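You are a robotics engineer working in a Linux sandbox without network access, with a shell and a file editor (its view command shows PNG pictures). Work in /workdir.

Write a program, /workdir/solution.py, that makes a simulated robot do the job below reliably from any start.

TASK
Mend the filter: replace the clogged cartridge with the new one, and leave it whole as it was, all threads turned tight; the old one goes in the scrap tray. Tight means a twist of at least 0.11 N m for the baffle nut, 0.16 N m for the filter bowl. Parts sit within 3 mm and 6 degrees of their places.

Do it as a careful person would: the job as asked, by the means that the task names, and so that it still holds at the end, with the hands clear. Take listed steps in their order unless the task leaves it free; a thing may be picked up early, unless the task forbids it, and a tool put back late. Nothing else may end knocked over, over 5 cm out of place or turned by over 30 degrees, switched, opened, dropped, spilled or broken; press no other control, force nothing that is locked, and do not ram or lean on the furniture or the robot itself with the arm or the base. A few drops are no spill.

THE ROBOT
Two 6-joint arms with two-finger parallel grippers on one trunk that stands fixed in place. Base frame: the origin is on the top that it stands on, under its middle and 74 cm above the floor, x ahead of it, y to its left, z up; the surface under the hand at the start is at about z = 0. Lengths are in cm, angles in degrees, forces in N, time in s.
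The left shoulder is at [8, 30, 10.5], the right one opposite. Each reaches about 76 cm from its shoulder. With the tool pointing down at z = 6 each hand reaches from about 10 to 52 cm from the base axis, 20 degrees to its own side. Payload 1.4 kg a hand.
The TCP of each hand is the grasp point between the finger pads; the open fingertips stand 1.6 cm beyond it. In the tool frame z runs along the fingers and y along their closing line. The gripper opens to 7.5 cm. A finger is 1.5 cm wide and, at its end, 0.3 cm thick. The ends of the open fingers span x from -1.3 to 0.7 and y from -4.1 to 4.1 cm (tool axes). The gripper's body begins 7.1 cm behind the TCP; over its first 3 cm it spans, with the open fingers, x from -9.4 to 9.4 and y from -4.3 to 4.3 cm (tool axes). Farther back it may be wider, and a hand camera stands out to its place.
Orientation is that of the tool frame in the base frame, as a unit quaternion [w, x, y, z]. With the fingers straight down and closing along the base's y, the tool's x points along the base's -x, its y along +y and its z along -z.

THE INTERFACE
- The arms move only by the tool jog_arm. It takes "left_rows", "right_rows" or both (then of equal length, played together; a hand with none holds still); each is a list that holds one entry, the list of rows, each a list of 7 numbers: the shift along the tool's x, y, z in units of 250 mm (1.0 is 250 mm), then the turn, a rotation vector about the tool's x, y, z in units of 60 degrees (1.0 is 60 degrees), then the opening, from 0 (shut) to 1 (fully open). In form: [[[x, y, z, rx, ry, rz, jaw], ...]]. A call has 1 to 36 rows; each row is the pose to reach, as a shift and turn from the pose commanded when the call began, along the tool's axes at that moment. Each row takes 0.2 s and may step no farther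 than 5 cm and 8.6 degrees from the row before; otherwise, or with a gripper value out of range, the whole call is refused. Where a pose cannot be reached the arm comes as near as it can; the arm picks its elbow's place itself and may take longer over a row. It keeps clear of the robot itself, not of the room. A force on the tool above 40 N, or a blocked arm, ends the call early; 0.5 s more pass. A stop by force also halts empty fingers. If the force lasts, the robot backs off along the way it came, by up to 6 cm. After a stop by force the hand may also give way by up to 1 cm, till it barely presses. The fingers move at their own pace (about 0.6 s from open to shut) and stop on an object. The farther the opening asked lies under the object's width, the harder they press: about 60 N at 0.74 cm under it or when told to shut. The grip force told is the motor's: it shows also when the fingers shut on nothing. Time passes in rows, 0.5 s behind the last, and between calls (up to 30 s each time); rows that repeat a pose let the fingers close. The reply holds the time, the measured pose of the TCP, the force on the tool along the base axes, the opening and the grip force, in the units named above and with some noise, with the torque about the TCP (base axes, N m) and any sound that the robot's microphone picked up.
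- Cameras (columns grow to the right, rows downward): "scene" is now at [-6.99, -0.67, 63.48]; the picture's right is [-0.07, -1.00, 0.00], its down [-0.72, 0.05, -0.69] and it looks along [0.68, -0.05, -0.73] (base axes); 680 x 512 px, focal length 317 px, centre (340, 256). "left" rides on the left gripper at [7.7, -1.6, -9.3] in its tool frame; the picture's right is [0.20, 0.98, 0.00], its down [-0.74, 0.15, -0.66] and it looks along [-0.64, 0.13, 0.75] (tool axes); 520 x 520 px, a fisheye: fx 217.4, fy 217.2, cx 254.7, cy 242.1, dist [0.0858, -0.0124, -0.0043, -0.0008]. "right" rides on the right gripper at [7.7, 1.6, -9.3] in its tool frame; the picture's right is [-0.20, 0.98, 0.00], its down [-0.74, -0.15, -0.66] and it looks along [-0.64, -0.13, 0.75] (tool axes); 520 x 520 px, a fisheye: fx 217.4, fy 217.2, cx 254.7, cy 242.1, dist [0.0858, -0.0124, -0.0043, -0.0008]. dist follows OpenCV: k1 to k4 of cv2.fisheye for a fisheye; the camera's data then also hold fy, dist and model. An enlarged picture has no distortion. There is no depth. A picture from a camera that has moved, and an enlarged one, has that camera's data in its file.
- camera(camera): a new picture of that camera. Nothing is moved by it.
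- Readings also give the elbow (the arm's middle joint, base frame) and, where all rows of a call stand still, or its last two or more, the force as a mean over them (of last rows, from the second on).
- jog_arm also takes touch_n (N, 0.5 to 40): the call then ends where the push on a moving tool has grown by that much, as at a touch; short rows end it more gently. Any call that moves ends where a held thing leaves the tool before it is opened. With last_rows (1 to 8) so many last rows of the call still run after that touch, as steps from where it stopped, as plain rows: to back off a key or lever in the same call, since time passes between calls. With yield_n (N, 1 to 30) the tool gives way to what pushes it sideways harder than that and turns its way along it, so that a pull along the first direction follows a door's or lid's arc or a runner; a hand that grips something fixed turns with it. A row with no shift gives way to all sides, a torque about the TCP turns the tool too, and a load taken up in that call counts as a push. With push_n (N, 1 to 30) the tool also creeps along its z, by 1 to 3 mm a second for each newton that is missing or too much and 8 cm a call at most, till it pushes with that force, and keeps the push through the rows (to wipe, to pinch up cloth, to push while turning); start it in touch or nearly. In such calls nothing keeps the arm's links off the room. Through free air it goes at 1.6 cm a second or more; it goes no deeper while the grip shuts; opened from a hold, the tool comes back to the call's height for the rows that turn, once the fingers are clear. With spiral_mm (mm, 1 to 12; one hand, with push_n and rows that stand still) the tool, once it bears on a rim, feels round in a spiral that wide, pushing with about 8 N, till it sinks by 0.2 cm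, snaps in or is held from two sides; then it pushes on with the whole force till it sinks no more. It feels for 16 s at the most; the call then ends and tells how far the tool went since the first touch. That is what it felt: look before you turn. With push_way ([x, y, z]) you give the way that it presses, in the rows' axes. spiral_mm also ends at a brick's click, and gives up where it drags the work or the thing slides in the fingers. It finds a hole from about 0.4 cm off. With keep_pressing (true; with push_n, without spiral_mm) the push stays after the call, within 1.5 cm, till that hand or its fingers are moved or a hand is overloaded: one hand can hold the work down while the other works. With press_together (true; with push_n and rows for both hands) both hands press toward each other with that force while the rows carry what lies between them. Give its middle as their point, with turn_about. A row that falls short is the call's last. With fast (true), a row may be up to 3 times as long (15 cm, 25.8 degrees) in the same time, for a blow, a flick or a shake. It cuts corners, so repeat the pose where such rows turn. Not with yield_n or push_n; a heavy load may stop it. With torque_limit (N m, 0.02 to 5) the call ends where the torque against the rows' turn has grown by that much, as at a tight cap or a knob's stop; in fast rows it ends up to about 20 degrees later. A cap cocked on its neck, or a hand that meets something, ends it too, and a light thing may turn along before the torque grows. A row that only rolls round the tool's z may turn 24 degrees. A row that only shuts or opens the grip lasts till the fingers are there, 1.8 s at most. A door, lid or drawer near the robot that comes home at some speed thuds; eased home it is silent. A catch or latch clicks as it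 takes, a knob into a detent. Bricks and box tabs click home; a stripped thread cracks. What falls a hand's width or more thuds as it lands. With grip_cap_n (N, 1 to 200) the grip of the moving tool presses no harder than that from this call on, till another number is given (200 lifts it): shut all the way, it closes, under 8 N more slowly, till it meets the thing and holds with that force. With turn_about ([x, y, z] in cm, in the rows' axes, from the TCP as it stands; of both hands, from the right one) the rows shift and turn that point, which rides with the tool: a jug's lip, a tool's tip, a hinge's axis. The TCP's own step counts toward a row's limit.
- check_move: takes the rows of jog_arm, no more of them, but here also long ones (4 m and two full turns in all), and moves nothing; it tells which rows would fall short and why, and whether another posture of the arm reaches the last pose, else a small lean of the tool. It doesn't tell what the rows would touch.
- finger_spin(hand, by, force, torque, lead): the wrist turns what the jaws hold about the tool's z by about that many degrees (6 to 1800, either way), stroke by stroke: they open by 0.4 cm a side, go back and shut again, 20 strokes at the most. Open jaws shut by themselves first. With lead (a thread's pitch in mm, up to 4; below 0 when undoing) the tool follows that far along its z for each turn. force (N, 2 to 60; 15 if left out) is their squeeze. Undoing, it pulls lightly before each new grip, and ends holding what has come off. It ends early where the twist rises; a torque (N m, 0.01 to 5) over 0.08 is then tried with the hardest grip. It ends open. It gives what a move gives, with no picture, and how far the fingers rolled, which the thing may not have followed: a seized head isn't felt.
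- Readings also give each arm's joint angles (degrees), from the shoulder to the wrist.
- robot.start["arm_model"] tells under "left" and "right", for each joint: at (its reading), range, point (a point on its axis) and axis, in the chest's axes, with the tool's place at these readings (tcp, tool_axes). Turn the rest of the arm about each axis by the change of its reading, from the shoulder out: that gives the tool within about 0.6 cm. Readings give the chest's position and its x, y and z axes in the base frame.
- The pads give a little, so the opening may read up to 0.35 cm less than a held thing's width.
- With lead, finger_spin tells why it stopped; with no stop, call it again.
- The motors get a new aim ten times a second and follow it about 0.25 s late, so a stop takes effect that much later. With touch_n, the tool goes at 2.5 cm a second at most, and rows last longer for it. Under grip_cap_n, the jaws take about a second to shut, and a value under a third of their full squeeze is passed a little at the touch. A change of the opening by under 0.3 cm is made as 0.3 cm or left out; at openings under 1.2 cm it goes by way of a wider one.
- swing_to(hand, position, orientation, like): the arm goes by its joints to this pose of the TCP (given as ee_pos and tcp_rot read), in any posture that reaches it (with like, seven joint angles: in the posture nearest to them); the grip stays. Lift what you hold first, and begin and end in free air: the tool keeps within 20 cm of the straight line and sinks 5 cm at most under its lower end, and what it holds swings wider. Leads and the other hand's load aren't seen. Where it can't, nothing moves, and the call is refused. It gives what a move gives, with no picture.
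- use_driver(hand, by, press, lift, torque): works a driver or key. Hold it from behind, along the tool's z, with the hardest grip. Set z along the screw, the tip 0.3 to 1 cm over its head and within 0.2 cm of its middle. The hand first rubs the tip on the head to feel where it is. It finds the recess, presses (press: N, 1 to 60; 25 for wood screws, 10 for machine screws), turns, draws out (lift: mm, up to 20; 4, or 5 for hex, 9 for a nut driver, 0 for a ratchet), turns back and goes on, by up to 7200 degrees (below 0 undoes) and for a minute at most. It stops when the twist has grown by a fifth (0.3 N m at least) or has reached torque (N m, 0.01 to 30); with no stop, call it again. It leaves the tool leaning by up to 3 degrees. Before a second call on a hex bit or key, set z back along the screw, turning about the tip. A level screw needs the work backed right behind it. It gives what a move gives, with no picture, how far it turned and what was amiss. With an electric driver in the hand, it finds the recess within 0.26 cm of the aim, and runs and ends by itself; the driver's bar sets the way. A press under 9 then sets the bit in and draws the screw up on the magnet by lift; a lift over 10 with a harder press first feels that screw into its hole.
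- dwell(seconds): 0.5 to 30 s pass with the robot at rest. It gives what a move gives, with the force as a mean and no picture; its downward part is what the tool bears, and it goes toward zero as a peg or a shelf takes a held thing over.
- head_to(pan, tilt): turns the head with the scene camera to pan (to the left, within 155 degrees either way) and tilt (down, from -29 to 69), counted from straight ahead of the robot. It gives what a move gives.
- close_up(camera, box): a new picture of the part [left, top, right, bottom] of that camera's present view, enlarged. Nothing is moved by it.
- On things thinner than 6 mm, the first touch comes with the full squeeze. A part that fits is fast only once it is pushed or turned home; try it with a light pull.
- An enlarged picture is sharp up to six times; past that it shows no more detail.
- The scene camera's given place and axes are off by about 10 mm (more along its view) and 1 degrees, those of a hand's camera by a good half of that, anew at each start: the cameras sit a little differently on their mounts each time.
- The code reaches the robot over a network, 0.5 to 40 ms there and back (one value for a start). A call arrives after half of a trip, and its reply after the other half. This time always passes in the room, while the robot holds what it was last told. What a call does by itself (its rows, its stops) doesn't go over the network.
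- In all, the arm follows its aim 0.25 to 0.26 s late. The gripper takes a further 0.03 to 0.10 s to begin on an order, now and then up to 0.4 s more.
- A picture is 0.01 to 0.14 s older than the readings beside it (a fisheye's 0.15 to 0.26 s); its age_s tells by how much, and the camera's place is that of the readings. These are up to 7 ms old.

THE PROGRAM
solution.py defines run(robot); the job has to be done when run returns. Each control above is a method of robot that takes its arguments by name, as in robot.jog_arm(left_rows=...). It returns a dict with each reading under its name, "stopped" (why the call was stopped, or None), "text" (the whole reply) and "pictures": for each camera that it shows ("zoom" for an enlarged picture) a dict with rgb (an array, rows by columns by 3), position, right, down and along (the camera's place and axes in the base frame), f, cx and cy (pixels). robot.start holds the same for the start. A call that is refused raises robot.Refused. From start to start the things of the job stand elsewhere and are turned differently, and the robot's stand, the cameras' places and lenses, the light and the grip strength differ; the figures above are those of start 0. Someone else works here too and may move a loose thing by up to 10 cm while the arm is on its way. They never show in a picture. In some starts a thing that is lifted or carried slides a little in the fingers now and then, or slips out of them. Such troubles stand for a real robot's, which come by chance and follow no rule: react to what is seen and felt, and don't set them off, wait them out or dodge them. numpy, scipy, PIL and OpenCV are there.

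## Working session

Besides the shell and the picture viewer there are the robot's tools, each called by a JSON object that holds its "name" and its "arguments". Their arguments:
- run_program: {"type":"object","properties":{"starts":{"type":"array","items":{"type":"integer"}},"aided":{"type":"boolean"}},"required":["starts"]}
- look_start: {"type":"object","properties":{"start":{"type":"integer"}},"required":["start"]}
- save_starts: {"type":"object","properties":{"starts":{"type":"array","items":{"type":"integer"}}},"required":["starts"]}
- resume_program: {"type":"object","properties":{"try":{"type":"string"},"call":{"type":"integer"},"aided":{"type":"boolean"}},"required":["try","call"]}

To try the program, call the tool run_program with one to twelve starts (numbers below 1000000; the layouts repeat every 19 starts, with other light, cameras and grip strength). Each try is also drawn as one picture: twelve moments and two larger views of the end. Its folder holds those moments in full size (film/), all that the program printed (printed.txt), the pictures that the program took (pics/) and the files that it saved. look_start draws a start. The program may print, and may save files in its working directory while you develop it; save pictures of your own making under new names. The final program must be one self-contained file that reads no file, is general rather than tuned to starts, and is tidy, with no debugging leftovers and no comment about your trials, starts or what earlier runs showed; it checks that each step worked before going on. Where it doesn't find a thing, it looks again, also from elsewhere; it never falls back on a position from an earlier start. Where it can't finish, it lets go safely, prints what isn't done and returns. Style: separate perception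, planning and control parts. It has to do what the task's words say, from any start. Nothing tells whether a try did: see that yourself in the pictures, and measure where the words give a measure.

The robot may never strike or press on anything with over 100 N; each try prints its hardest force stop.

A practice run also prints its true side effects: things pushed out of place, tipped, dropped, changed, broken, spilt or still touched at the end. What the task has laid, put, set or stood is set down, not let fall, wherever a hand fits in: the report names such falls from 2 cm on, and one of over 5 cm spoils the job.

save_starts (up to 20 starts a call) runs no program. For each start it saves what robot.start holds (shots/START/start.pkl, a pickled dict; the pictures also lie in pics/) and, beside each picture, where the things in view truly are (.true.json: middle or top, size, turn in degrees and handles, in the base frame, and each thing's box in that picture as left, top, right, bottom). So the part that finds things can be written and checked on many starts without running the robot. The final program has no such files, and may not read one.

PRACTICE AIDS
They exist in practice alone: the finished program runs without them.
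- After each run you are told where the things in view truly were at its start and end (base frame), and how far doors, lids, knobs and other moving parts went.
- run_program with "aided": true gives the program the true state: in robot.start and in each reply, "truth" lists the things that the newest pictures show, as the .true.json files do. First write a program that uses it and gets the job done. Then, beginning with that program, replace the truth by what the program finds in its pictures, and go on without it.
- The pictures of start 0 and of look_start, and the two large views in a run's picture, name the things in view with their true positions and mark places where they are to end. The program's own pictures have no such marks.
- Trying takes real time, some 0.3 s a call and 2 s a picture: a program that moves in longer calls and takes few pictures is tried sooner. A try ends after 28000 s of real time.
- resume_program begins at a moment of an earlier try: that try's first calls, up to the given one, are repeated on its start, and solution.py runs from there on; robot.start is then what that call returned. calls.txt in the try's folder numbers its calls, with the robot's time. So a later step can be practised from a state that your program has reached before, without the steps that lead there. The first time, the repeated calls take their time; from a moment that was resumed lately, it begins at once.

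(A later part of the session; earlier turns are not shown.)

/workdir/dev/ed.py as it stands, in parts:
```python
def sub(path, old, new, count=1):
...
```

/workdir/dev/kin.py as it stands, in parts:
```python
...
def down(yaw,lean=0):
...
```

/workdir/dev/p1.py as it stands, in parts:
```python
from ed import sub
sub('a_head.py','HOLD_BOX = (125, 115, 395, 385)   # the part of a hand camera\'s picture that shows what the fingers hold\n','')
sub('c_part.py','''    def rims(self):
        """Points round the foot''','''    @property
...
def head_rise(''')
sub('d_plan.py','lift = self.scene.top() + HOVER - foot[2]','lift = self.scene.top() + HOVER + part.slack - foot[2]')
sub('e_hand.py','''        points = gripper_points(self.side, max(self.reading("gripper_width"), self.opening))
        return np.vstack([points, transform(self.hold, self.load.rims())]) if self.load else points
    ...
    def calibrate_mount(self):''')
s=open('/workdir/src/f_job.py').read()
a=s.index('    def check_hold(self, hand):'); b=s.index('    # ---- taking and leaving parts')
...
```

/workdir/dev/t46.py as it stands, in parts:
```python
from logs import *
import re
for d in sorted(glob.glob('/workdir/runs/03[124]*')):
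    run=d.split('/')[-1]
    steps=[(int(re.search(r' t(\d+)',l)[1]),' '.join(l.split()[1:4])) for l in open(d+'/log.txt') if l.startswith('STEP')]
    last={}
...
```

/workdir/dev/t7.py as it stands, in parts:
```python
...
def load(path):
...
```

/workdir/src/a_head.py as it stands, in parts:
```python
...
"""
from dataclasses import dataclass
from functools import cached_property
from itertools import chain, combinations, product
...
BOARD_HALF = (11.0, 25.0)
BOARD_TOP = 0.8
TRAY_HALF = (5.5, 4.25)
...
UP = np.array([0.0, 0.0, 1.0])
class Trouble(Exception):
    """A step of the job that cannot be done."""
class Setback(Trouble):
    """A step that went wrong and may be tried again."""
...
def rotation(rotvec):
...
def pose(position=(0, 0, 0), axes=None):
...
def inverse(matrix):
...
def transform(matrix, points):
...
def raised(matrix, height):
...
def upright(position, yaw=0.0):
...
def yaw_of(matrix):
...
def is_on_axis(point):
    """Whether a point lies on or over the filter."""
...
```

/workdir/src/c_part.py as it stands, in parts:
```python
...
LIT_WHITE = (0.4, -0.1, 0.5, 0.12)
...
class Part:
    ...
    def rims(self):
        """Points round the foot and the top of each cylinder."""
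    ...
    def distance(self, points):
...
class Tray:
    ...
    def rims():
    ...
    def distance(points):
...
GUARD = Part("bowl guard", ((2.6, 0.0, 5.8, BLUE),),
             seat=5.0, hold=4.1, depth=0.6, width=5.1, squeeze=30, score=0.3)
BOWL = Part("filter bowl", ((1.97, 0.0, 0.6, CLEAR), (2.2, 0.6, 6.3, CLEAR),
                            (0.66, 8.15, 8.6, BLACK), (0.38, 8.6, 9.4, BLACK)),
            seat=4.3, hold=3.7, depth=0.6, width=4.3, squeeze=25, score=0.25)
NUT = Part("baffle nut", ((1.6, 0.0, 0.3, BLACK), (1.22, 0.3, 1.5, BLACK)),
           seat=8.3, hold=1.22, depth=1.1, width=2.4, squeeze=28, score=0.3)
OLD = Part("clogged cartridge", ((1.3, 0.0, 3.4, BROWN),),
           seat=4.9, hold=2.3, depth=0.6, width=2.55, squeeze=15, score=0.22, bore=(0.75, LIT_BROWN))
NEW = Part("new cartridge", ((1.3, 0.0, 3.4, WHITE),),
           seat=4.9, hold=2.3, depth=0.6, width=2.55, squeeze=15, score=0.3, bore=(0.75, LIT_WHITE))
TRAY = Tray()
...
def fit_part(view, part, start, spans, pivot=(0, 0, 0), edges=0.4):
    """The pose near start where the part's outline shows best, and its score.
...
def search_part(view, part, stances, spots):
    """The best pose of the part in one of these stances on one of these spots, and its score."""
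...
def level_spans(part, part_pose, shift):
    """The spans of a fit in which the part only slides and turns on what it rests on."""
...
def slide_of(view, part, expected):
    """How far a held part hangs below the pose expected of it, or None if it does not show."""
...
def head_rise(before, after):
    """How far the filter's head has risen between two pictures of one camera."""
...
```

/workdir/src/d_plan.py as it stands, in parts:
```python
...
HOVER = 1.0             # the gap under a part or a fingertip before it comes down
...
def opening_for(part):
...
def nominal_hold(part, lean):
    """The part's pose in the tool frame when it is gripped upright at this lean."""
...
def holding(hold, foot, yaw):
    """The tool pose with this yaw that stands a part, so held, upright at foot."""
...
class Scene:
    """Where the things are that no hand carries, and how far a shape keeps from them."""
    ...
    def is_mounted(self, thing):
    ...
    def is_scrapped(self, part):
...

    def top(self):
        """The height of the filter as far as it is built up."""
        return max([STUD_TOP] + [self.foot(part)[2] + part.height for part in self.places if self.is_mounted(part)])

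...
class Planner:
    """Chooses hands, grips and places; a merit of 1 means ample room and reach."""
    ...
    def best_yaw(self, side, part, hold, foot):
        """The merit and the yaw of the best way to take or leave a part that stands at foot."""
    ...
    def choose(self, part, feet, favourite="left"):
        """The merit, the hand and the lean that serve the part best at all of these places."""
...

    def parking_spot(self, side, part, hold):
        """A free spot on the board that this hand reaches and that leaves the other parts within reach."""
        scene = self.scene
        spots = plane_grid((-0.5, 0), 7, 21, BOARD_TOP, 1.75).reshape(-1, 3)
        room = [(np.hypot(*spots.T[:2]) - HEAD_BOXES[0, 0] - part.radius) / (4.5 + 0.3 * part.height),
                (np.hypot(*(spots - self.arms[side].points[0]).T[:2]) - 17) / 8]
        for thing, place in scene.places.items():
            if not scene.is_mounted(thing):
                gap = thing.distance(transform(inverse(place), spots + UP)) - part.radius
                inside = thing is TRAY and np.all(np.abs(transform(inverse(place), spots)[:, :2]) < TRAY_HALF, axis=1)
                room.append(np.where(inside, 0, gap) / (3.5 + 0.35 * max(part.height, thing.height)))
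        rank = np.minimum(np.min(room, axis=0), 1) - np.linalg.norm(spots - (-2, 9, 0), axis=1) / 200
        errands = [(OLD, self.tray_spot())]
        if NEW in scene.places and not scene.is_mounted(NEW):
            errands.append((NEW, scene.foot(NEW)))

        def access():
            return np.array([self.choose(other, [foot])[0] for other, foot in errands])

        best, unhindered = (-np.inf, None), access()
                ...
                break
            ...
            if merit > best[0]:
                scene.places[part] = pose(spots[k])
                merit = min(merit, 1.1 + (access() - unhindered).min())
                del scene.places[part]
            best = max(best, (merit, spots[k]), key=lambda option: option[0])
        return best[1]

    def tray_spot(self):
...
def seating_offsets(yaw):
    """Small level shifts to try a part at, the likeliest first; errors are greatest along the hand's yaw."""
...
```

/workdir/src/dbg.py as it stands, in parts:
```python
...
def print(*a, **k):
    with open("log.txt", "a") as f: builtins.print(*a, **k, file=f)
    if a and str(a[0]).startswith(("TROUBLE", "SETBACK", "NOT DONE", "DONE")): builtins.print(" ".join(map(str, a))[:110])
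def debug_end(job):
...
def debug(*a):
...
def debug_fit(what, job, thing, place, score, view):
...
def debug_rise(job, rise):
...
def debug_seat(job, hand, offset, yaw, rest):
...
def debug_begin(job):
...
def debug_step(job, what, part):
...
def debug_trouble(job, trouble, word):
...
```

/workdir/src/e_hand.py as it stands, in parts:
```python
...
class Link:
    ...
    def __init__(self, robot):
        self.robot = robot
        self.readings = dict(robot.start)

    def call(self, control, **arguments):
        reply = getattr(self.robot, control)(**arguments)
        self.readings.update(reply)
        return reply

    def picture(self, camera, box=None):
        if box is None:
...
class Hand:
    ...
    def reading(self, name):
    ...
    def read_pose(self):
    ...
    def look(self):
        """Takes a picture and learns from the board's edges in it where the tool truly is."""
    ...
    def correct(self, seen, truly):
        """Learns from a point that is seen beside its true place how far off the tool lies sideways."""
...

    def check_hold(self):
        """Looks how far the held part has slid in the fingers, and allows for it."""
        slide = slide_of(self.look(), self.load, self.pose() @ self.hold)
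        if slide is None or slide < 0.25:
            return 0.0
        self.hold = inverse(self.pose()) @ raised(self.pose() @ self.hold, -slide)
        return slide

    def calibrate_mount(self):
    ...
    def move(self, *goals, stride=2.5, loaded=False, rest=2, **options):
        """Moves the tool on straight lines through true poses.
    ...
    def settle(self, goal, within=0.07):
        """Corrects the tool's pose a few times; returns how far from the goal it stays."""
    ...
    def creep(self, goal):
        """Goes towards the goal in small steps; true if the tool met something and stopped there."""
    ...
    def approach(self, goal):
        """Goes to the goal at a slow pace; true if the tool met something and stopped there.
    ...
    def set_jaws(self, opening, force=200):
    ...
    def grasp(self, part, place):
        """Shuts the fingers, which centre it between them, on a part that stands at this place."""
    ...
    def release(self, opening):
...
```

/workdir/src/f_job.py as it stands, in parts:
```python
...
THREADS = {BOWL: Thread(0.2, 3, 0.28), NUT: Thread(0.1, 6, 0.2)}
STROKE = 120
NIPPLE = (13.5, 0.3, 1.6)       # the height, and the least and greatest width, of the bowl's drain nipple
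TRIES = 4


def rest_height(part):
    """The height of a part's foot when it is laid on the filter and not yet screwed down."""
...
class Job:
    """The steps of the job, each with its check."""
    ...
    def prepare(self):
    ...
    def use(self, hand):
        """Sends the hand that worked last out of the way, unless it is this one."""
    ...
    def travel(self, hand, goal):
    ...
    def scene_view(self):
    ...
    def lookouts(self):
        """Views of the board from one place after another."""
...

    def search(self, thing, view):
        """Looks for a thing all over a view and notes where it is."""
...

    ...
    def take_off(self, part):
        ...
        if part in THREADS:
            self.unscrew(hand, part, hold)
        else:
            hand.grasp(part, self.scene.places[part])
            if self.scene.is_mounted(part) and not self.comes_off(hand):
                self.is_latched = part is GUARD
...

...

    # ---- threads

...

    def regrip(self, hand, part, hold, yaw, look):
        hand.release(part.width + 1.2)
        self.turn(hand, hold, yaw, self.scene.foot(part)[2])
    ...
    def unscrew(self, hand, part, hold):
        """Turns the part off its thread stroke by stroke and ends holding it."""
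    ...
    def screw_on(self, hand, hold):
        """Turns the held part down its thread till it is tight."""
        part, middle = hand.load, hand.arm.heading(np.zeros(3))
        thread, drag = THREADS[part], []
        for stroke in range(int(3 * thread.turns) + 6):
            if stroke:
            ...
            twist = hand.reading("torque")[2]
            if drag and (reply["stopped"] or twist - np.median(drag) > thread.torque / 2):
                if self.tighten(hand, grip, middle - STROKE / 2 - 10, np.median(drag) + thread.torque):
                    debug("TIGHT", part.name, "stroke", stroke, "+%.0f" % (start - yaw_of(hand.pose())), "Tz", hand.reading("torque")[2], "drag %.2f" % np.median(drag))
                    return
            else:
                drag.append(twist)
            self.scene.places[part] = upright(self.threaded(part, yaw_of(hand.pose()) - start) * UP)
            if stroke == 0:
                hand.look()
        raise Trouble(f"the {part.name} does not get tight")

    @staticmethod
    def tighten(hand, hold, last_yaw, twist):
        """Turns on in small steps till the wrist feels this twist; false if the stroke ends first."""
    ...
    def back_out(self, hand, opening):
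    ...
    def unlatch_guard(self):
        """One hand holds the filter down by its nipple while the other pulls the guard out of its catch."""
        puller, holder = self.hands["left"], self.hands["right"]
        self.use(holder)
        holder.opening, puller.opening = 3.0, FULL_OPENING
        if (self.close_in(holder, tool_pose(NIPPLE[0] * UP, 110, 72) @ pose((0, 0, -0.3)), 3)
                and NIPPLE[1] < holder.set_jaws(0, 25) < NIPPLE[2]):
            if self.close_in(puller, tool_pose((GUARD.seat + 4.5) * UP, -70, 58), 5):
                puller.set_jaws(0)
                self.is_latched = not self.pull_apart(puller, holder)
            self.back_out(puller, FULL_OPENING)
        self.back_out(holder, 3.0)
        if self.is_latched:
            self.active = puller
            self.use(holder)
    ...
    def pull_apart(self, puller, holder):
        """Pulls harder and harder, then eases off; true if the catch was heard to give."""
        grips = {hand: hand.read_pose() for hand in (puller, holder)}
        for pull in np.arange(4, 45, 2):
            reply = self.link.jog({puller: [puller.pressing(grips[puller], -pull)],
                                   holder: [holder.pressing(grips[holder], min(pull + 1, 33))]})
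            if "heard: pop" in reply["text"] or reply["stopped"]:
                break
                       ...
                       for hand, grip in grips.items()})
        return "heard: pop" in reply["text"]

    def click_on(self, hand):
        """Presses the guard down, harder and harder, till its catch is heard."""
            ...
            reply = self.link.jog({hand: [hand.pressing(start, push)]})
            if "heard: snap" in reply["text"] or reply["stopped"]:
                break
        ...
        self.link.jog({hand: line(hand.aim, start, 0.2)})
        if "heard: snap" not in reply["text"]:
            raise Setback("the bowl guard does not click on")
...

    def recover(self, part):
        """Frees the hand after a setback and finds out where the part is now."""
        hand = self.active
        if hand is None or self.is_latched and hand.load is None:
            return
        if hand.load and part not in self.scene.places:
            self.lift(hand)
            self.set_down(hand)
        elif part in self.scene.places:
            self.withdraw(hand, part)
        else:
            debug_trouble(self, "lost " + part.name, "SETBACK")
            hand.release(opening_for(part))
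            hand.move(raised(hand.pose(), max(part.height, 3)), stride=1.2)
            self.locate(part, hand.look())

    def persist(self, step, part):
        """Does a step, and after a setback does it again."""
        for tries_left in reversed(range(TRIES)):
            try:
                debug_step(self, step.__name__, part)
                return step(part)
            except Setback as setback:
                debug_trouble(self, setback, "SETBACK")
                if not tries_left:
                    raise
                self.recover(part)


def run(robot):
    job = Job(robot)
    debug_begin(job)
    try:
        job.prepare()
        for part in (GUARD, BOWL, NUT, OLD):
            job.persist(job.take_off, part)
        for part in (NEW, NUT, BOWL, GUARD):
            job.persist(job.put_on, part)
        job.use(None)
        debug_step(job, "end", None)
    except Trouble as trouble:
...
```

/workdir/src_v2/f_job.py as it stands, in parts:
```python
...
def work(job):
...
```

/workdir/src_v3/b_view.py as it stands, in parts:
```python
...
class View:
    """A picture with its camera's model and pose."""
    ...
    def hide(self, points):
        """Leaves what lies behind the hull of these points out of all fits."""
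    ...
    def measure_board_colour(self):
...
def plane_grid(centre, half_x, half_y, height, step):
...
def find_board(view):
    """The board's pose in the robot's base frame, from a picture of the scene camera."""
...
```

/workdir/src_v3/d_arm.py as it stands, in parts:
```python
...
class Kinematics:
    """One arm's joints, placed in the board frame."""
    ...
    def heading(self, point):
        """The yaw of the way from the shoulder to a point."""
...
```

```bash
cd /workdir; cp -r src src_v4; cd dev; python3 - <<'E'
from ed import sub
sub('a_head.py','from dataclasses import dataclass\n','import re\nfrom contextlib import contextmanager, suppress\nfrom dataclasses import dataclass\n')
sub('c_part.py','score=0.3, bore=(0.75, LIT_WHITE))','score=0.27, bore=(0.75, LIT_WHITE))')
sub('c_part.py','hold=1.22, depth=1.1','hold=1.3, depth=1.1')
# planning
sub('d_plan.py','''    def top(self):
''','''    def loose(self):
        """The things that stand about, off the filter."""
        return [thing for thing in self.places
                if not self.is_mounted(thing) and not (thing is OLD and self.is_scrapped(OLD))]

    @contextmanager
    def supposing(self, part, place):
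        """The scene, for a while, with a part at another place; None takes it away."""
        kept = self.places
        self.places = {thing: at for thing, at in {**kept, part: place}.items() if at is not None}
        yield
        self.places = kept

    def top(self):
''')
sub('d_plan.py','''    def parking_spot(self''','''    def hindrance(self, part, feet):
        """The loose part that is best moved aside for a hand to get at this one, if any."""
        best = (self.choose(part, feet)[0] + 0.2, None)
        for other in self.scene.loose():
            if other not in (part, TRAY):
                merit = self.choose(other, [self.scene.foot(other)])[0]
                with self.scene.supposing(other, None):
                    merit = min(merit, self.choose(part, feet)[0])
                best = max(best, (merit, other), key=lambda option: option[0])
        return best[1]

    def parking_spot(self''')
sub('d_plan.py','''        for thing, place in scene.places.items():
            if not scene.is_mounted(thing):
                gap = thing.distance(transform(inverse(place), spots + UP)) - part.radius
                inside = thing is TRAY and np.all(np.abs(transform(inverse(place), spots)[:, :2]) < TRAY_HALF, axis=1)
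                room.append(np.where(inside, 0, gap) / (3.5 + 0.35 * max(part.height, thing.height)))
''','''        room += [0.3 + np.linalg.norm(spots - place, axis=1) / 8 for _, place, _ in self.failures]
        for thing in scene.loose():
            beside = transform(inverse(scene.places[thing]), spots + UP)
            inside = thing is TRAY and np.all(np.abs(beside[:, :2]) < TRAY_HALF, axis=1)
            gap = np.where(inside, 0, thing.distance(beside)) - part.radius
            room.append(gap / (3.5 + 0.35 * max(part.height, thing.height)))
''')
sub('d_plan.py','''        errands = [(OLD, self.tray_spot())]
        if NEW in scene.places and not scene.is_mounted(NEW):
            errands.append((NEW, scene.foot(NEW)))
''','''        errands = [(OLD, self.tray_spot()) if thing is TRAY else (thing, scene.foot(thing)) for thing in scene.loose()]
''')
sub('d_plan.py','''                scene.places[part] = pose(spots[k])
                merit = min(merit, 1.1 + (access() - unhindered).min())
                del scene.places[part]
''','''                with scene.supposing(part, pose(spots[k])):
                    merit = min(merit, 1.1 + (access() - unhindered).min())
''')
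# hand
sub('e_hand.py','''        self.readings = dict(robot.start)

''','''        self.readings = dict(robot.start)
        self.sounds = set()

''')
sub('e_hand.py','''        self.readings.update(reply)
''','''        self.readings.update(reply)
        self.sounds.update(re.findall(r"heard: (\\w+)", reply["text"]))
''')
sub('e_hand.py','''        """Looks how far the held part has slid in the fingers, and allows for it."""
        slide = slide_of(self.look(), self.load, self.pose() @ self.hold)
        if slide is None or slide < 0.25:
            return 0.0
        self.hold = inverse(self.pose()) @ raised(self.pose() @ self.hold, -slide)
        return slide
''','''        """Looks whether the held part has slid in the fingers; returns how far it has in all."""
        part = self.load
        slide = slide_of(self.look(), part, self.pose() @ self.hold)
        if slide is not None and slide > 0.25:
            self.hold = inverse(self.pose()) @ raised(self.pose() @ self.hold, -slide)
        return transform(inverse(self.hold), (0, 0, part.depth))[2] - part.hold
''')
sub('e_hand.py','''    def check_hold(self):''','''    def look_past_load(self):
        view = self.look()
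        view.hide(transform(self.pose() @ self.hold, self.load.rims()))
        return view

    def check_hold(self):''')
E
python3 - <<'E'
s=open('/workdir/src/f_job.py').read()
a=s.index('    def search(self, thing, view):'); b=s.index('    # ---- threads')
s=s[:a]+'''    def search(self, thing, view, doubt=0.0):
        """Looks for a thing all over a view and notes where it is."""
        step = 1.0 if thing is TRAY else 0.5
        spots = plane_grid((0, 0), 13, 28, BOARD_TOP, step).reshape(-1, 3)
        spots = spots[np.abs(spots[:, :2]).max(axis=1) > 2.5 + min(thing.radius, 3)]
        spots[np.any(np.abs(spots[:, :2]) > BOARD_HALF, axis=1), 2] = 0
        if thing is not TRAY:
            spots = np.vstack([spots, np.arange(thing.seat, self.scene.top() + 0.2, 0.2)[:, None] * UP])
        stances = [upright((0, 0, 0), yaw) for yaw in (range(0, 180, 15) if thing is TRAY else [0])]
        place, score = search_part(view, thing, stances, spots)
        debug_fit("search", self, thing, place, score, view)
        if any(np.linalg.norm(place[:3, 3] - foot) < 2 for _, foot, _ in self.planner.failures):
            doubt = DOUBT
        if score > thing.score + doubt:
            self.scene.places[thing] = place
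        return score > thing.score + doubt

    def find(self, thing, view):
        """Finds a thing whose place is not known, from other viewpoints too if this view fails."""
        self.scene.places.pop(thing, None)
        if not any(self.search(thing, view) for view in chain([view], self.lookouts())):
            raise Trouble(f"the {thing.name} is not to be found")

    def sight(self, thing, view):
        """Where a view shows a thing close to its noted place, or None."""
        expected = self.scene.places[thing]
        place, score = fit_part(view, thing, expected, level_spans(thing, expected, 1.0))
        debug_fit("confirm", self, thing, place, score, view)
        return place if score > thing.score else None

    def confirm(self, thing, hand, view=None):
        """Checks from nearby that a thing is where it is expected, and takes note of any small offset."""
        place = self.sight(thing, view or hand.look())
        if place is None:
            return False
        if self.scene.is_mounted(thing):
            hand.correct(*(transform(at, thing.hold * UP) for at in (place, self.scene.places[thing])))
        else:
            self.scene.places[thing] = place
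        return True

    def review(self, hand):
        """Takes note of loose things that have gone from their places and show clearly elsewhere."""
        views = hand.look_past_load(), self.scene_view()
        for thing in self.scene.loose():
            if all(self.sight(thing, view) is None for view in views):
                any(self.search(thing, view, DOUBT) for view in views)

    # ---- taking and leaving parts

    def hover_pose(self, part, tool):
        """The tool pose raised so that the open fingers clear the part, or the whole filter."""
        top = self.scene.top() if self.scene.is_mounted(part) else self.scene.foot(part)[2] + part.height
        return raised(tool, top + HOVER + 1.7 - tool[2, 3])

    def reach_for(self, part, *destinations):
        """Brings the open fingers of a fitting hand round the part; returns that hand and the hold."""
        for _ in range(8):
            foot = self.scene.foot(part)
            merit, side, lean = self.planner.choose(part, [foot, *destinations])
            if merit < 0.25 and destinations and (other := self.planner.hindrance(part, [foot, *destinations])):
                self.persist(self.move_aside, other)
                continue
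            if merit < -0.3:
                break
            hand, hold = self.hands[side], nominal_hold(part, lean)
            yaw = self.planner.best_yaw(side, part, hold, foot)[1]
            debug("PLAN", part.name, side, "lean", lean, "yaw %.0f merit %.2f" % (yaw, merit))
            if self.come_over(hand, part, hold, yaw) and self.come_down(hand, part, hold, yaw):
                return hand, hold
            self.planner.failures.append((side, foot, yaw))
        raise Trouble(f"no hand can get at the {part.name}")

    def come_over(self, hand, part, hold, yaw):
        """Centres the open fingers over a part; if it is not there, finds it and returns false."""
        self.use(hand)
        hand.opening = opening_for(part)
        for _ in range(2):
            self.travel(hand, self.hover_pose(part, holding(hold, self.scene.foot(part), yaw)))
            view = hand.look()
            if not self.confirm(part, hand, view):
                self.find(part, view)
                return False
        hand.settle(self.hover_pose(part, holding(hold, self.scene.foot(part), yaw)), 0.15)
        return True

    def come_down(self, hand, part, hold, yaw):
        """Lowers the open fingers round a part; if they meet something, raises them and returns false."""
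        tool = holding(hold, self.scene.foot(part), yaw)
        if not hand.approach(tool):
            if self.scene.is_mounted(part):
                self.confirm(part, hand)
            if hand.settle(tool) < 0.35:
                return True
        hand.move(self.hover_pose(part, tool), stride=1.2)
        return False

    def lift(self, hand):
        """Takes the held part up from where it stands, and clear of the filter if it is on it."""
        self.scene.places.pop(hand.load, None)
        height = self.scene.top() - hand.foot()[2] if is_on_axis(hand.foot()) else 0
        hand.move(raised(hand.pose(), max(height, 0) + HOVER), stride=0.8)

    def withdraw(self, hand, part):
        hand.release(opening_for(part))
        hand.move(max(hand.pose(), self.hover_pose(part, hand.pose()), key=lambda tool: tool[2, 3]), stride=1.2)

    def carry_over(self, hand, foot):
        """Carries the held part to hang over a spot; returns the hand's yaw there."""
        self.use(hand)
        yaw = self.planner.best_yaw(hand.side, hand.load, hand.hold, foot)[1]
        self.travel(hand, holding(hand.hold, foot + (HOVER + hand.load.slack) * UP, yaw))
        hand.check_hold()
        return yaw

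    def set_down(self, hand, foot, yaw):
        """Lowers the held part till it stands on the spot below, lets go and looks that it stands."""
        part = hand.load
        hand.settle(holding(hand.hold, (*foot[:2], hand.foot()[2]), yaw), 0.2)
        if not hand.approach(holding(hand.hold, foot + 0.3 * UP, yaw)):
            hand.creep(holding(hand.hold, foot - 0.8 * UP, yaw))
        debug("set down at %.2f" % (hand.foot()[2] - foot[2]))
        if hand.foot()[2] > foot[2] + 1.2:
            self.planner.failures.append((hand.side, foot, yaw))
            raise Setback(f"the {part.name} meets something on its way down")
        self.scene.places[part] = upright((*hand.foot()[:2], foot[2]), yaw_of(hand.pose() @ hand.hold))
        self.withdraw(hand, part)
        view = hand.look()
        if not self.confirm(part, hand, view):
            self.search(part, view, DOUBT)

    def park(self, hand):
        """Stands the held part on a free spot of the board."""
        self.review(hand)
        foot = self.planner.parking_spot(hand.side, hand.load, hand.hold)
        self.set_down(hand, foot, self.carry_over(hand, foot))

    def scrap(self, hand):
        """Stands the held part in the tray."""
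        self.review(hand)
        yaw = self.carry_over(hand, self.planner.tray_spot())
        view = hand.look_past_load()
        if not self.confirm(TRAY, hand, view):
            self.find(TRAY, view)
            yaw = self.carry_over(hand, self.planner.tray_spot())
            self.confirm(TRAY, hand, hand.look_past_load())
        self.set_down(hand, self.planner.tray_spot(), yaw)
        if not self.scene.is_scrapped(OLD):
            raise Setback(f"the {OLD.name} is not in the tray")

    def move_aside(self, part):
        hand, _ = self.reach_for(part)
        hand.grasp(part, self.scene.places[part])
        self.lift(hand)
        self.park(hand)

    def comes_off(self, hand):
        """Lifts the held part a little and looks whether the filter's head stays down."""
        before, start = hand.look(), hand.pose()
        hand.move(raised(start, 1.0), stride=0.25)
        if hand.pose()[2, 3] < start[2, 3] + 0.85:
            hand.move(raised(start, 1.0), stride=0.25)
        rise = head_rise(before, hand.look())
        debug_rise(self, rise)
        if rise > 0.25:
            hand.move(start, stride=0.15)
        return rise <= 0.25

    def take_off(self, part):
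        """Takes the outermost part off the filter and parks it, or leaves it in the tray."""
        if not self.scene.is_mounted(part) and (part is not OLD or self.scene.is_scrapped(part)):
            return
        if self.is_latched:
            self.unlatch_guard()
        hand, hold = self.reach_for(part, *[self.planner.tray_spot()] * (part is OLD))
        if part in THREADS:
            self.unscrew(hand, part, hold)
        else:
            hand.grasp(part, self.scene.places[part])
            if self.scene.is_mounted(part) and not self.comes_off(hand):
                self.is_latched = part is GUARD
                raise Setback(f"the {part.name} does not come off")
        self.lift(hand)
        (self.scrap if part is OLD else self.park)(hand)

    def put_on(self, part):
        """Fetches a part, sets it on the filter and makes it fast."""
        hand, hold = self.reach_for(part, rest_height(part) * UP)
        hand.grasp(part, self.scene.places[part])
        if not self.scene.is_mounted(part) or self.scene.foot(part)[2] > rest_height(part) + 0.3:
            self.lift(hand)
            self.seat(hand)
        if part in THREADS:
            self.screw_on(hand, hold)
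        elif part is GUARD:
            self.click_on(hand)
        self.scene.places[part] = upright(part.seat * UP)
        self.withdraw(hand, part)
        if not any(self.sight(part, look()) is not None for look in (hand.look, self.scene_view)):
            raise Setback(f"the {part.name} is not seen in its place")

    def seat(self, hand):
        """Carries the held part over the filter and lowers it into its place."""
        part, yaw = hand.load, hand.arm.heading(np.zeros(3))
        if part is GUARD:
            yaw = np.clip(yaw_of(inverse(hand.hold)), yaw - STROKE / 2, yaw + STROKE / 2)
        over = (self.scene.top() + HOVER) * UP
        self.travel(hand, holding(hand.hold, over + part.slack * UP, yaw))
        hand.check_hold()
        for count in (3, 7, 27):
            hand.move(holding(hand.hold, over, yaw), stride=1.0)
            if hand.check_hold() > part.slack / 2:
                raise Setback(f"the {part.name} has slid to the fingertips")
            if self.feel_in(hand, seating_offsets(yaw)[:count], yaw):
                self.scene.places[part] = upright(rest_height(part) * UP)
                return
        raise Setback(f"the {part.name} does not go on")

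    def feel_in(self, hand, offsets, yaw):
        """Tries the held part at these offsets from the filter's axis; true once it sinks into its place."""
        low_enough = 0.45
        if hand.load is NUT:    # it sinks so little that the stud's top is felt first, for comparison
            low_enough = self.touch_down(hand, 0.5 * hand.pose()[:3, 1] * (1, 1, 0), yaw) - 0.3
            hand.move(raised(hand.pose(), 0.5), stride=0.3)
        for offset in offsets:
            height = self.touch_down(hand, offset, yaw)
            if height < low_enough:
                return True
            if height < 1.5:
                low_enough = max(low_enough, height - 0.4)
            hand.move(raised(hand.pose(), 0.5), stride=0.3)
        return False

    def touch_down(self, hand, offset, yaw):
        """Lowers the held part over the filter till it bears; returns how far above its place it then is."""
        rest = offset + rest_height(hand.load) * UP
        hand.settle(holding(hand.hold, offset + hand.foot()[2] * UP, yaw), 0.05)
        if hand.foot()[2] < rest[2] + 1.3 or not hand.approach(holding(hand.hold, rest + 1.1 * UP, yaw)):
            hand.creep(holding(hand.hold, rest - 0.8 * UP, yaw))
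        debug_seat(self, hand, offset, yaw, rest[2])
        return hand.foot()[2] - rest[2]

'''+s[b:]
open('/workdir/src/f_job.py','w').write(s)
E
python3 - <<'E'
from ed import sub
sub('f_job.py','TRIES = 4\n','DOUBT = 0.15                    # how much better a thing has to show where a mistake is likely\nTRIES = 4\n')
sub('f_job.py','hand.release(part.width + 1.2)','hand.release(2 * part.radius + 1.2)')
sub('f_job.py','''        thread, drag = THREADS[part], []
        for stroke in range(int(3 * thread.turns) + 6):''','''        thread, drag = THREADS[part], [0.04]
        for stroke in range(int(6 * thread.turns) + 6):''')
sub('f_job.py','''            if drag and (reply["stopped"] or twist - np.median(drag) > thread.torque / 2):
                if self.tighten(hand, grip, middle - STROKE / 2 - 10, np.median(drag) + thread.torque):
                    debug("TIGHT", part.name, "stroke", stroke, "+%.0f" % (start - yaw_of(hand.pose())), "Tz", hand.reading("torque")[2], "drag %.2f" % np.median(drag))
                    return
            else:
                drag.append(twist)
''','''            if not reply["stopped"] and twist < np.median(drag) + thread.torque / 2:
                drag.append(twist)
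            elif self.tighten(hand, grip, middle - STROKE / 2 - 10, np.median(drag) + thread.torque):
                debug("TIGHT", part.name, "stroke", stroke, "+%.0f" % (start - yaw_of(hand.pose())), "Tz", hand.reading("torque")[2], "drag %.2f" % np.median(drag))
                if self.scene.foot(part)[2] < (part.seat + rest_height(part)) / 2:
                    return
                break
''')
sub('f_job.py','''        raise Trouble(f"the {part.name} does not get tight")
''','''        self.unscrew(hand, part, hold)
        self.lift(hand)
        raise Setback(f"the {part.name} does not run down its thread")
''')
sub('f_job.py','''        grips = {hand: hand.read_pose() for hand in (puller, holder)}
''','''        grips = {hand: hand.read_pose() for hand in (puller, holder)}
''')
sub('f_job.py','''            if "heard: pop" in reply["text"] or reply["stopped"]:''','''            if "pop" in self.link.sounds or reply["stopped"]:''')
sub('f_job.py','''                puller.set_jaws(0)
                self.is_latched = not self.pull_apart(puller, holder)
''','''                puller.set_jaws(0)
                self.pull_apart(puller, holder)
''')
sub('f_job.py','''        self.back_out(holder, 3.0)
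        if self.is_latched:''','''        self.back_out(holder, 3.0)
        self.is_latched = "pop" not in self.link.sounds
        if self.is_latched:''')
sub('f_job.py','''        self.use(holder)
        holder.opening, puller''','''        self.use(holder)
        self.link.sounds.clear()
        holder.opening, puller''')
sub('f_job.py','''"""Pulls harder and harder, then eases off; true if the catch was heard to give."""''','''"""Pulls harder and harder till the catch is heard to give, then eases off."""''')
sub('f_job.py','''        return "heard: pop" in reply["text"]
''','')
sub('f_job.py','''            if "heard: snap" in reply["text"] or reply["stopped"]:''','''            if "snap" in self.link.sounds or reply["stopped"]:''')
sub('f_job.py','''        if "heard: snap" not in reply["text"]:''','''        if "snap" not in self.link.sounds:''')
s=open('/workdir/src/f_job.py').read()
a=s.index('    def recover(self, part):')
s=s[:a]+'''    def recover(self, part):
        """Frees the hand after a setback and finds out where the part is now."""
        hand = self.active
        if hand is None or self.is_latched and hand.load is None:
            return
        if part in self.scene.places:
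            self.withdraw(hand, part)
        elif hand.load:
            self.lift(hand)
            self.park(hand)
        else:
            debug_trouble(self, "lost " + part.name, "SETBACK")
            hand.release(opening_for(part))
            hand.move(raised(hand.pose(), max(part.height, 3)), stride=1.2)
            self.find(part, hand.look())

    def persist(self, step, part):
        """Does a step, and after a setback does it again."""
        for attempt in range(TRIES):
            try:
                if attempt:
                    self.recover(part)
                debug_step(self, step.__name__, part)
                return step(part)
            except Setback as setback:
                debug_trouble(self, setback, "SETBACK")
                reason = setback
        raise Trouble(reason)

    def stand_clear(self):
        """Puts down what is still held, if it can, and takes the hand away from the work."""
        hand = self.active
        with suppress(Trouble):
            if hand and hand.load:
                self.recover(hand.load)
        with suppress(Trouble):
            self.use(None)


def run(robot):
    job = Job(robot)
    debug_begin(job)
    steps = [(job.take_off, part) for part in (GUARD, BOWL, NUT, OLD)]
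    steps += [(job.put_on, part) for part in (NEW, NUT, BOWL, GUARD)]
    try:
        job.prepare()
        while steps:
            job.persist(*steps[0])
            del steps[0]
    except Trouble as trouble:
        debug_trouble(job, trouble, "TROUBLE")
        undone = ", ".join(f"{step.__name__.replace('_', ' ')} the {part.name}" for step, part in steps)
        print(f"Stopped because {trouble}. Not done: {undone}.")
    else:
        print("Done: the filter is mended.")
    job.stand_clear()
    debug_step(job, "end", None)
'''
open('/workdir/src/f_job.py','w').write(s)
sub('e_hand.py','''        reply = getattr(self.robot, control)(**arguments)
''','''        try:
            reply = getattr(self.robot, control)(**arguments)
        except self.robot.Refused as refusal:
            raise Setback(f"the robot refused a call ({refusal})") from refusal
''')
sub('dbg.py','("TROUBLE", "SETBACK", "NOT DONE", "DONE")','("TROUBLE", "SETBACK", "Stopped", "Done")')
E
./build.sh; cat > t47.py <<'E'
from data import *
from builtins import print
np.set_printoptions(precision=1,suppress=True,linewidth=200)
rng=np.random.default_rng(int(sys.argv[1])); res=[]
for n in range(int(sys.argv[1]),19,2):
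    s=pickle.load(open(f'/workdir/shots/{n}/start.pkl','rb'))
    v=View(s['pictures']['scene']); B=find_board(v); v.board_colour=v.measure_board_colour()
    sc=Scene()
    sc.places[NEW]=search_part(v,NEW,[np.eye(4)],plane_grid((0,0),11,25,.8,.5).reshape(-1,3))[0]
    sc.places[TRAY]=search_part(v,TRAY,[pose(axes=rotation(UP*np.radians(y))) for y in range(0,180,15)],plane_grid((0,0),9,23,.8,1).reshape(-1,3))[0]
    arms={side:Kinematics(s['arm_model'][side],inverse(B)@pose(s['chest position'])) for side in('left','right')}
    pl=Planner(sc,arms); t=time.time(); out=[n,B[:2,3].round(),'new',sc.foot(NEW)[:2]]
    for part in(GUARD,BOWL,NUT):
        m,side,lean=pl.choose(part,[sc.foot(part)]); del sc.places[part]
        p=pl.parking_spot(side,part,nominal_hold(part,lean)); sc.places[part]=pose(p)
        out+=[part.name.split()[1],side[0],lean,p[:2],'%.1f'%pl.best_yaw(side,part,nominal_hold(part,lean),p)[0]]
    m,side,lean=pl.choose(OLD,[sc.foot(OLD),pl.tray_spot()]);out+=['old',side[0],lean,'%.2f'%m]; sc.places[OLD]=pose(pl.tray_spot())
    print(*out,'%.1fs'%(time.time()-t))
    for part in(NEW,NUT):
        for k in range(12):
            while True:
                a=rng.uniform(0,6.3); p=sc.foot(part)+rng.uniform(5,10)*np.array([np.cos(a),np.sin(a),0])
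                with sc.supposing(part,None):
                    ok=min(th.distance(transform(inverse(pp),[p+UP*.5]))[0] for th,pp in sc.places.items())>part.radius+.7
                if ok and abs(p[0])<9.6 and abs(p[1])<23.6 and np.abs(p[:2]).max()>3.65+part.radius+.7 and not np.all(np.abs(transform(inverse(sc.places[TRAY]),p)[:2])<TRAY_HALF): break
            with sc.supposing(part,pose(p)):
                feet=[p,UP*part.seat]; m0=m=pl.choose(part,feet)[0]; moved=[]
                for _ in range(3):
                    if m>=.25: break
                    o=pl.hindrance(part,feet)
                    if not o: break
                    mo,side,lean=pl.choose(o,[sc.foot(o)]); del sc.places[o]
                    q=pl.parking_spot(side,o,nominal_hold(o,lean)); sc.places[o]=pose(q); m=pl.choose(part,feet)[0]; moved.append((o.name,round(mo,2),q[:2]))
                res.append((m0,m))
                if m0<.25: print('   ',part.name,p[:2],'%.2f -> %.2f'%(m0,m),moved)
        sc.places[part]=pose(UP*part.seat)
r=np.array(res); print(len(r),(r<.25).sum(0),(r<0).sum(0),(r<-.3).sum(0))
E
(python3 t47.py 0 > /tmp/o1 2>&1 & python3 t47.py 1 > /tmp/o2 2>&1; wait); cat /tmp/o1 /tmp/o2 | sed 's/np.float64//; s/array//' | cut -c1-190
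```

```text
0 [32. -1.] new [-2.2 -7.8] guard l 28 [ -7.5 -15.8] 1.0 bowl l 28 [-4. 21.] 1.0 nut l 20 [-7.5  7. ] 1.0 old l 20 0.77 9.1s
    new cartridge [ -2.9 -13.7] -0.23 -> 1.00 [('bowl guard', 0.77, ([  6.5, -12.2]))]
    baffle nut [-4.5 16.2] -0.28 -> 0.81 [('filter bowl', (0.86), ([ 3., 21.]))]
2 [33. 14.] new [6.6 8.7] guard l 20 [-2.2 12.2] 1.0 bowl l 28 [ 6.5 21. ] 1.0 nut l 20 [-7.5 -7. ] 1.0 old l 20 0.78 2.0s
    new cartridge [ 1.  16.9] -0.15 -> 0.74 [('bowl guard', 0.97, ([ 6.5, 10.5]))]
    new cartridge [ 4.2 14.1] 0.02 -> 0.50 [('filter bowl', 1.0, ([ -7.5, -17.5]))]
    new cartridge [ 9.2 15.8] -0.14 -> 0.54 [('filter bowl', 0.95, ([ -7.5, -17.5]))]
    new cartridge [1.3 7.8] 0.06 -> 0.80 [('bowl guard', 0.98, ([ -7.5, -17.5]))]
    new cartridge [ 4.1 14. ] 0.03 -> 0.45 [('filter bowl', 1.0, ([ -7.5, -17.5]))]
    new cartridge [0.8 8.8] -0.15 -> 0.92 [('bowl guard', 0.98, ([ -7.5, -17.5]))]
    new cartridge [ 9.6 17.2] -0.30 -> 0.61 [('filter bowl', 0.95, ([ -7.5, -17.5]))]
    new cartridge [ 2. 14.] -0.21 -> 0.79 [('bowl guard', 0.98, ([ -7.5, -17.5]))]
    new cartridge [1.3 7.2] 0.12 -> 0.52 [('bowl guard', 0.98, ([ -7.5, -17.5]))]
    baffle nut [ 1.  -6.3] 0.14 -> 0.14 []
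4 [31. -0.] new [-4.2 15.2] guard l 28 [ 4.8 12.2] 1.0 bowl l 28 [ -7.5 -10.5] 1.0 nut l 20 [-7.5  7. ] 1.0 old r 20 0.62 5.1s
    new cartridge [-0.6  8.1] 0.23 -> 0.75 [('bowl guard', 0.98, ([ 1.2, 17.5]))]
    new cartridge [1.4 8. ] 0.20 -> 0.78 [('bowl guard', 0.95, ([-2.2, 17.5]))]
    baffle nut [0.3 6.2] 0.20 -> 0.20 []
    baffle nut [1.6 6.2] -0.03 -> 0.35 [('bowl guard', 0.98, ([-7.5, 10.5]))]
6 [35.  5.] new [ 2.8 16.2] guard l 28 [-7.5 10.5] 1.0 bowl l 28 [ -7.5 -10.5] 1.0 nut l 20 [6.5 8.8] 1.0 old r 20 0.55 3.9s
    new cartridge [-2.9 14.3] 0.22 -> 1.00 [('bowl guard', (0.96), ([ 6.5, 19.2]))]
    baffle nut [-1.2  6.4] 0.19 -> 0.49 [('bowl guard', 1.0, ([ 3. , 15.8]))]
    baffle nut [-1.8 12.7] 0.16 -> 1.00 [('bowl guard', 1.0, ([ 6.5, 19.2]))]
    baffle nut [-1.8 12. ] -0.02 -> 1.00 [('bowl guard', 1.0, ([ 6.5, 17.5]))]
    baffle nut [-1.6 12.2] 0.06 -> 1.00 [('bowl guard', 1.0, ([ 3., 21.]))]
8 [34.  7.] new [-0.1 13.4] guard l 28 [ 6.5 21. ] 1.0 bowl l 28 [-7.5  8.8] 1.0 nut l 20 [6.5 8.8] 1.0 old l 28 0.54 4.5s
    new cartridge [-8.1 13. ] -0.18 -> 0.93 [('filter bowl', 0.97, ([-4., 21.]))]
    new cartridge [-1.   7.8] -0.04 -> 0.50 [('filter bowl', 1.0, ([-4., 21.]))]
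    new cartridge [-3.7  6.4] -0.35 -> 0.70 [('filter bowl', 1.0, ([-4. , 17.5]))]
    new cartridge [ 3.8 17.2] 0.08 -> 1.00 [('bowl guard', 0.97, ([ -7.5, -10.5]))]
    baffle nut [-0.7  7.5] -0.04 -> 0.43 [('filter bowl', 1.0, ([-4., 21.]))]
    baffle nut [-0.9  9. ] 0.04 -> 0.68 [('filter bowl', 1.0, ([-4. , 19.2]))]
    baffle nut [ 4.6 15.5] 0.19 -> 1.00 [('bowl guard', 0.97, ([ -7.5, -10.5]))]
10 [34. -0.] new [-2.8 17.2] guard l 28 [ 6.5 12.2] 1.0 bowl l 28 [-7.5  8.8] 1.0 nut l 20 [-7.5 -7. ] 1.0 old r 20 0.62 5.3s
    new cartridge [-2.5 10. ] -0.18 -> 0.98 [('filter bowl', 0.95, ([-2.2, 21. ]))]
    new cartridge [ 4.3 16.5] 0.12 -> 0.95 [('bowl guard', 1.0, ([-4., 21.]))]
    new cartridge [-0.1 12.9] 0.23 -> 0.62 [('filter bowl', 1.0, ([-5.8, 21. ]))]
    new cartridge [ 1.9 11.5] -0.34 -> 0.92 [('bowl guard', (0.98), ([-2.2, 21. ]))]
    new cartridge [ 0.9 10.5] -0.04 -> 0.84 [('bowl guard', 1.0, ([-2.2, 21. ]))]
    new cartridge [-1.  11.9] 0.04 -> 0.87 [('filter bowl', 1.0, ([-4., 21.]))]
    baffle nut [-7.4  1.9] 0.12 -> 0.95 [('filter bowl', 1.0, ([-5.8, 14. ]))]
12 [33. 14.] new [-5.  -7.3] guard l 20 [-2.2 12.2] 1.0 bowl l 28 [ 6.5 21. ] 1.0 nut l 20 [6.5 8.8] 0.9 old l 20 0.78 2.0s
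    baffle nut [ 8.2 15.6] -0.05 -> 0.89 [('filter bowl', 0.95, ([ -7.5, -10.5]))]
    baffle nut [ 9.4 16.7] -0.35 -> 0.55 [('filter bowl', 0.97, ([ -7.5, -10.5]))]
    baffle nut [ 9.6 15.4] -0.14 -> 0.29 [('filter bowl', 0.98, ([ -7.5, -10.5]))]
    baffle nut [ 4.5 15.8] -0.14 -> 0.64 [('filter bowl', 0.98, ([ -7.5, -10.5]))]
    baffle nut [ 8.5 16.6] -0.40 -> 0.78 [('filter bowl', 0.95, ([ -7.5, -10.5]))]
    baffle nut [-1.6  6.1] -0.06 -> 0.25 [('bowl guard', 0.98, ([ -7.5, -10.5]))]
    baffle nut [-0.2  7.2] -0.24 -> 0.63 [('bowl guard', 0.98, ([ -7.5, -10.5]))]
    baffle nut [1.1 8.5] -0.24 -> 0.84 [('bowl guard', 1.0, ([ -7.5, -10.5]))]
14 [36. 11.] new [ 9.6 -1.7] guard l 28 [-4.  12.2] 1.0 bowl l 28 [ 6.5 17.5] 1.0 nut l 20 [-7.5 -7. ] 1.0 old l 28 0.54 5.6s
    new cartridge [ 2.  -6.1] 0.14 -> 0.14 []
    new cartridge [ 6.  -9.7] 0.19 -> 0.19 []
    new cartridge [6.  2.1] 0.24 -> 0.24 []
    new cartridge [ 9.3 -9.3] 0.19 -> 0.19 []
    baffle nut [ 1.6 -6.3] 0.08 -> 0.08 []
    baffle nut [-1.4 -6.2] 0.16 -> 0.16 []
16 [28.  4.] new [-2.1 14.2] guard l 28 [ 6.5 10.5] 1.0 bowl l 28 [ 4.8 21. ] 1.0 nut l 20 [-7.5 -7. ] 1.0 old r 20 0.59 3.1s
    new cartridge [-0.2 23.2] -0.03 -> 0.95 [('filter bowl', 1.0, ([-4. , 10.5]))]
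    new cartridge [ 3.5 14.8] -0.10 -> 0.44 [('filter bowl', 0.95, ([-4. , 10.5]))]
    new cartridge [-2.7 23.5] 0.23 -> 0.92 [('filter bowl', 1.0, ([ 6.5, 21. ]))]
    baffle nut [ 1.4 -6.4] 0.10 -> 0.10 []
18 [35.  4.] new [-3.3 14.2] guard l 28 [ 6.5 12.2] 1.0 bowl l 28 [ -7.5 -10.5] 1.0 nut l 20 [-7.5  7. ] 1.0 old r 20 0.62 4.8s
    new cartridge [ 1.9 10. ] 0.24 -> 0.98 [('bowl guard', 0.98, ([-4. , 17.5]))]
    baffle nut [2.1 9.5] 0.22 -> 0.93 [('bowl guard', 0.98, ([-7.5, 12.2]))]
240 [55 10] [26  0] [5 0]
1 [32.  4.] new [0.6 8. ] guard l 28 [ 6.5 15.8] 1.0 bowl l 28 [ -7.5 -10.5] 1.0 nut l 20 [-7.5  8.8] 1.0 old r 20 0.57 12.2s
    new cartridge [8.  9.9] 0.20 -> 0.97 [('bowl guard', (0.97), ([-0.5, 15.8]))]
3 [33.  3.] new [2.2 8.8] guard l 28 [-7.5 10.5] 1.0 bowl l 28 [-2.2 21. ] 1.0 nut l 20 [-7.5 -7. ] 1.0 old r 20 0.62 6.9s
    new cartridge [ 0.8 15.3] 0.21 -> 0.89 [('filter bowl', 0.98, ([6.5, 8.8]))]
    new cartridge [-0.9 16.1] -0.20 -> 0.85 [('filter bowl', 0.95, ([ 6.5, 10.5]))]
    new cartridge [-3.5  7.9] -0.18 -> 0.97 [('bowl guard', 1.0, ([ 6.5, 12.2]))]
    new cartridge [ 3.2 18. ] 0.04 -> 0.98 [('filter bowl', 1.0, ([6.5, 8.8]))]
    new cartridge [-5.5 15.1] -0.26 -> 0.74 [('bowl guard', 0.95, ([ 6.5, 12.2]))]
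    new cartridge [-5.5 14.7] -0.27 -> 0.74 [('bowl guard', 0.95, ([ 6.5, 12.2]))]
    baffle nut [-0.1 -6.2] 0.18 -> 0.18 []
    baffle nut [-1.  -6.3] 0.23 -> 0.23 []
    baffle nut [ 1.2 -9.4] 0.23 -> 0.23 []
5 [35. 15.] new [-3.7 12.2] guard l 28 [ 6.5 12.2] 1.0 bowl l 28 [-0.5 21. ] 1.0 nut l 20 [-7.5 -7. ] 1.0 old l 20 0.78 1.7s
    new cartridge [ 1.3 16.8] -0.43 -> 0.87 [('filter bowl', 0.93, ([-5.8, 10.5]))]
    new cartridge [ 2.9 16.7] -0.17 -> 0.45 [('filter bowl', 0.95, ([-5.8, 10.5]))]
    new cartridge [-4.2 18.5] -0.07 -> 1.00 [('filter bowl', 1.0, ([ -7.5, -17.5]))]
    new cartridge [ 1.6 12.9] 0.20 -> 0.68 [('bowl guard', (0.97), ([ -7.5, -21. ]))]
    new cartridge [ 4.5 17.6] -0.03 -> 0.60 [('filter bowl', 0.98, ([-4. , 12.2]))]
7 [30.  4.] new [-2.5 12.1] guard l 28 [ 6.5 15.8] 1.0 bowl l 28 [ -7.5 -10.5] 1.0 nut l 20 [-7.5  7. ] 1.0 old r 20 0.59 3.3s
9 [30.  4.] new [ 6.9 -6.8] guard l 28 [-2.2 12.2] 1.0 bowl l 28 [ 6.5 21. ] 1.0 nut l 20 [-7.5 -7. ] 1.0 old r 20 0.59 3.2s
    new cartridge [6.1 1.8] 0.24 -> 0.24 []
    new cartridge [ 0.8 -6.7] 0.23 -> 0.23 []
11 [27. -1.] new [ 3.5 11.8] guard l 28 [ 6.5 21. ] 1.0 bowl l 28 [-7.5 10.5] 1.0 nut l 20 [-7.5 -7. ] 1.0 old r 20 0.62 4.5s
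    new cartridge [-2.9 12.7] -0.32 -> 0.97 [('filter bowl', 0.93, ([ 6.5, 10.5]))]
    new cartridge [-2.5  8.4] -0.03 -> 0.97 [('filter bowl', 0.98, ([ 6.5, 10.5]))]
    new cartridge [ 9.1 16.9] -0.15 -> 0.69 [('bowl guard', 0.98, ([ 1.2, 21. ]))]
    new cartridge [ 3.4 17.3] 0.11 -> 0.97 [('bowl guard', 0.95, ([6.5, 8.8]))]
    new cartridge [2.1 5.9] 0.25 -> 0.25 []
    baffle nut [ -2.4 -15.2] 0.21 -> 0.21 []
13 [33. 14.] new [-0.7  7.4] guard l 20 [ 1.2 17.5] 1.0 bowl l 28 [ -7.5 -10.5] 1.0 nut l 20 [6.5 8.8] 1.0 old l 20 0.78 6.0s
    baffle nut [ 0.6 11.2] 0.19 -> 1.00 [('bowl guard', 0.97, ([-2.2, 21. ]))]
    baffle nut [ 3.7 13.1] -0.24 -> 1.00 [('bowl guard', 0.98, ([-2.2, 21. ]))]
    baffle nut [ 2.  11.4] 0.17 -> 1.00 [('bowl guard', 0.97, ([-2.2, 21. ]))]
    baffle nut [ 9.  16.6] 0.22 -> 0.80 [('bowl guard', 1.0, ([-0.5, 19.2]))]
    baffle nut [ 5.9 14.7] 0.01 -> 1.00 [('bowl guard', 1.0, ([-2.2, 21. ]))]
    baffle nut [ 3.1 12.5] -0.14 -> 1.00 [('bowl guard', 0.97, ([-2.2, 21. ]))]
    baffle nut [ 6.7 14.8] 0.05 -> 1.00 [('bowl guard', 1.0, ([-2.2, 21. ]))]
15 [33.  3.] new [ 2.1 11. ] guard l 28 [-7.5 10.5] 1.0 bowl l 28 [-2.2 21. ] 1.0 nut l 20 [-7.5 -7. ] 1.0 old r 20 0.60 4.0s
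    new cartridge [ 2.5 17.6] -0.08 -> 0.94 [('filter bowl', 1.0, ([6.5, 8.8]))]
    new cartridge [ 4.  18.8] 0.10 -> 0.85 [('filter bowl', 1.0, ([ 6.5, 10.5]))]
    new cartridge [-2.7 14.1] -0.13 -> 0.50 [('bowl guard', 0.95, ([ 6.5, 12.2]))]
    new cartridge [ 3.2 20.7] -0.07 -> 1.00 [('filter bowl', 1.0, ([ 6.5, 10.5]))]
    new cartridge [-5.  17.1] -0.11 -> 0.81 [('filter bowl', 0.95, ([ 4.8, 12.2]))]
    baffle nut [ 2.3 -6.9] 0.20 -> 0.20 []
17 [29. 15.] new [ 4.9 10.3] guard l 20 [ 1.2 21. ] 1.0 bowl l 28 [ -7.5 -10.5] 1.0 nut l 20 [ -5.8 -21. ] 1.0 old l 20 0.78 1.8s
    new cartridge [ 4.7 16.4] 0.03 -> 0.84 [('bowl guard', 0.97, ([6.5, 8.8]))]
    new cartridge [ 7.  19.7] 0.09 -> 0.98 [('bowl guard', 1.0, ([ 6.5, 10.5]))]
    new cartridge [ 5.6 17.3] 0.15 -> 0.90 [('bowl guard', 0.97, ([6.5, 8.8]))]
    baffle nut [ -6.6 -15.8] 0.02 -> 1.00 [('filter bowl', 1.0, ([ 6.5, 10.5]))]
    baffle nut [ -9.3 -15.9] 0.14 -> 1.00 [('filter bowl', 0.98, ([ 6.5, 10.5]))]
    baffle nut [ -3.8 -13.8] -0.36 -> 0.93 [('filter bowl', 1.0, ([ 6.5, 10.5]))]
    baffle nut [ -3.3 -13.6] -0.30 -> 0.87 [('filter bowl', 1.0, ([ 6.5, 10.5]))]
    baffle nut [ -2.  -17.5] 0.23 -> 0.23 []
    baffle nut [ -3.9 -14.7] -0.17 -> 0.93 [('filter bowl', 1.0, ([ 6.5, 10.5]))]
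    baffle nut [ -6.9 -15. ] -0.27 -> 1.00 [('filter bowl', 1.0, ([ 6.5, 10.5]))]
    baffle nut [ -7.8 -15. ] -0.28 -> 1.00 [('filter bowl', 0.98, ([ 6.5, 10.5]))]
    baffle nut [ -3.8 -15. ] -0.15 -> 0.93 [('filter bowl', 1.0, ([ 6.5, 10.5]))]
    baffle nut [ -1.7 -15. ] 0.00 -> 0.00 []
    baffle nut [ -4.2 -15.5] -0.11 -> 0.93 [('filter bowl', 1.0, ([ 6.5, 10.5]))]
    baffle nut [ -2.6 -16.7] 0.18 -> 0.62 [('filter bowl', 1.0, ([ 6.5, 10.5]))]
216 [51 10] [24  0] [3 0]
```

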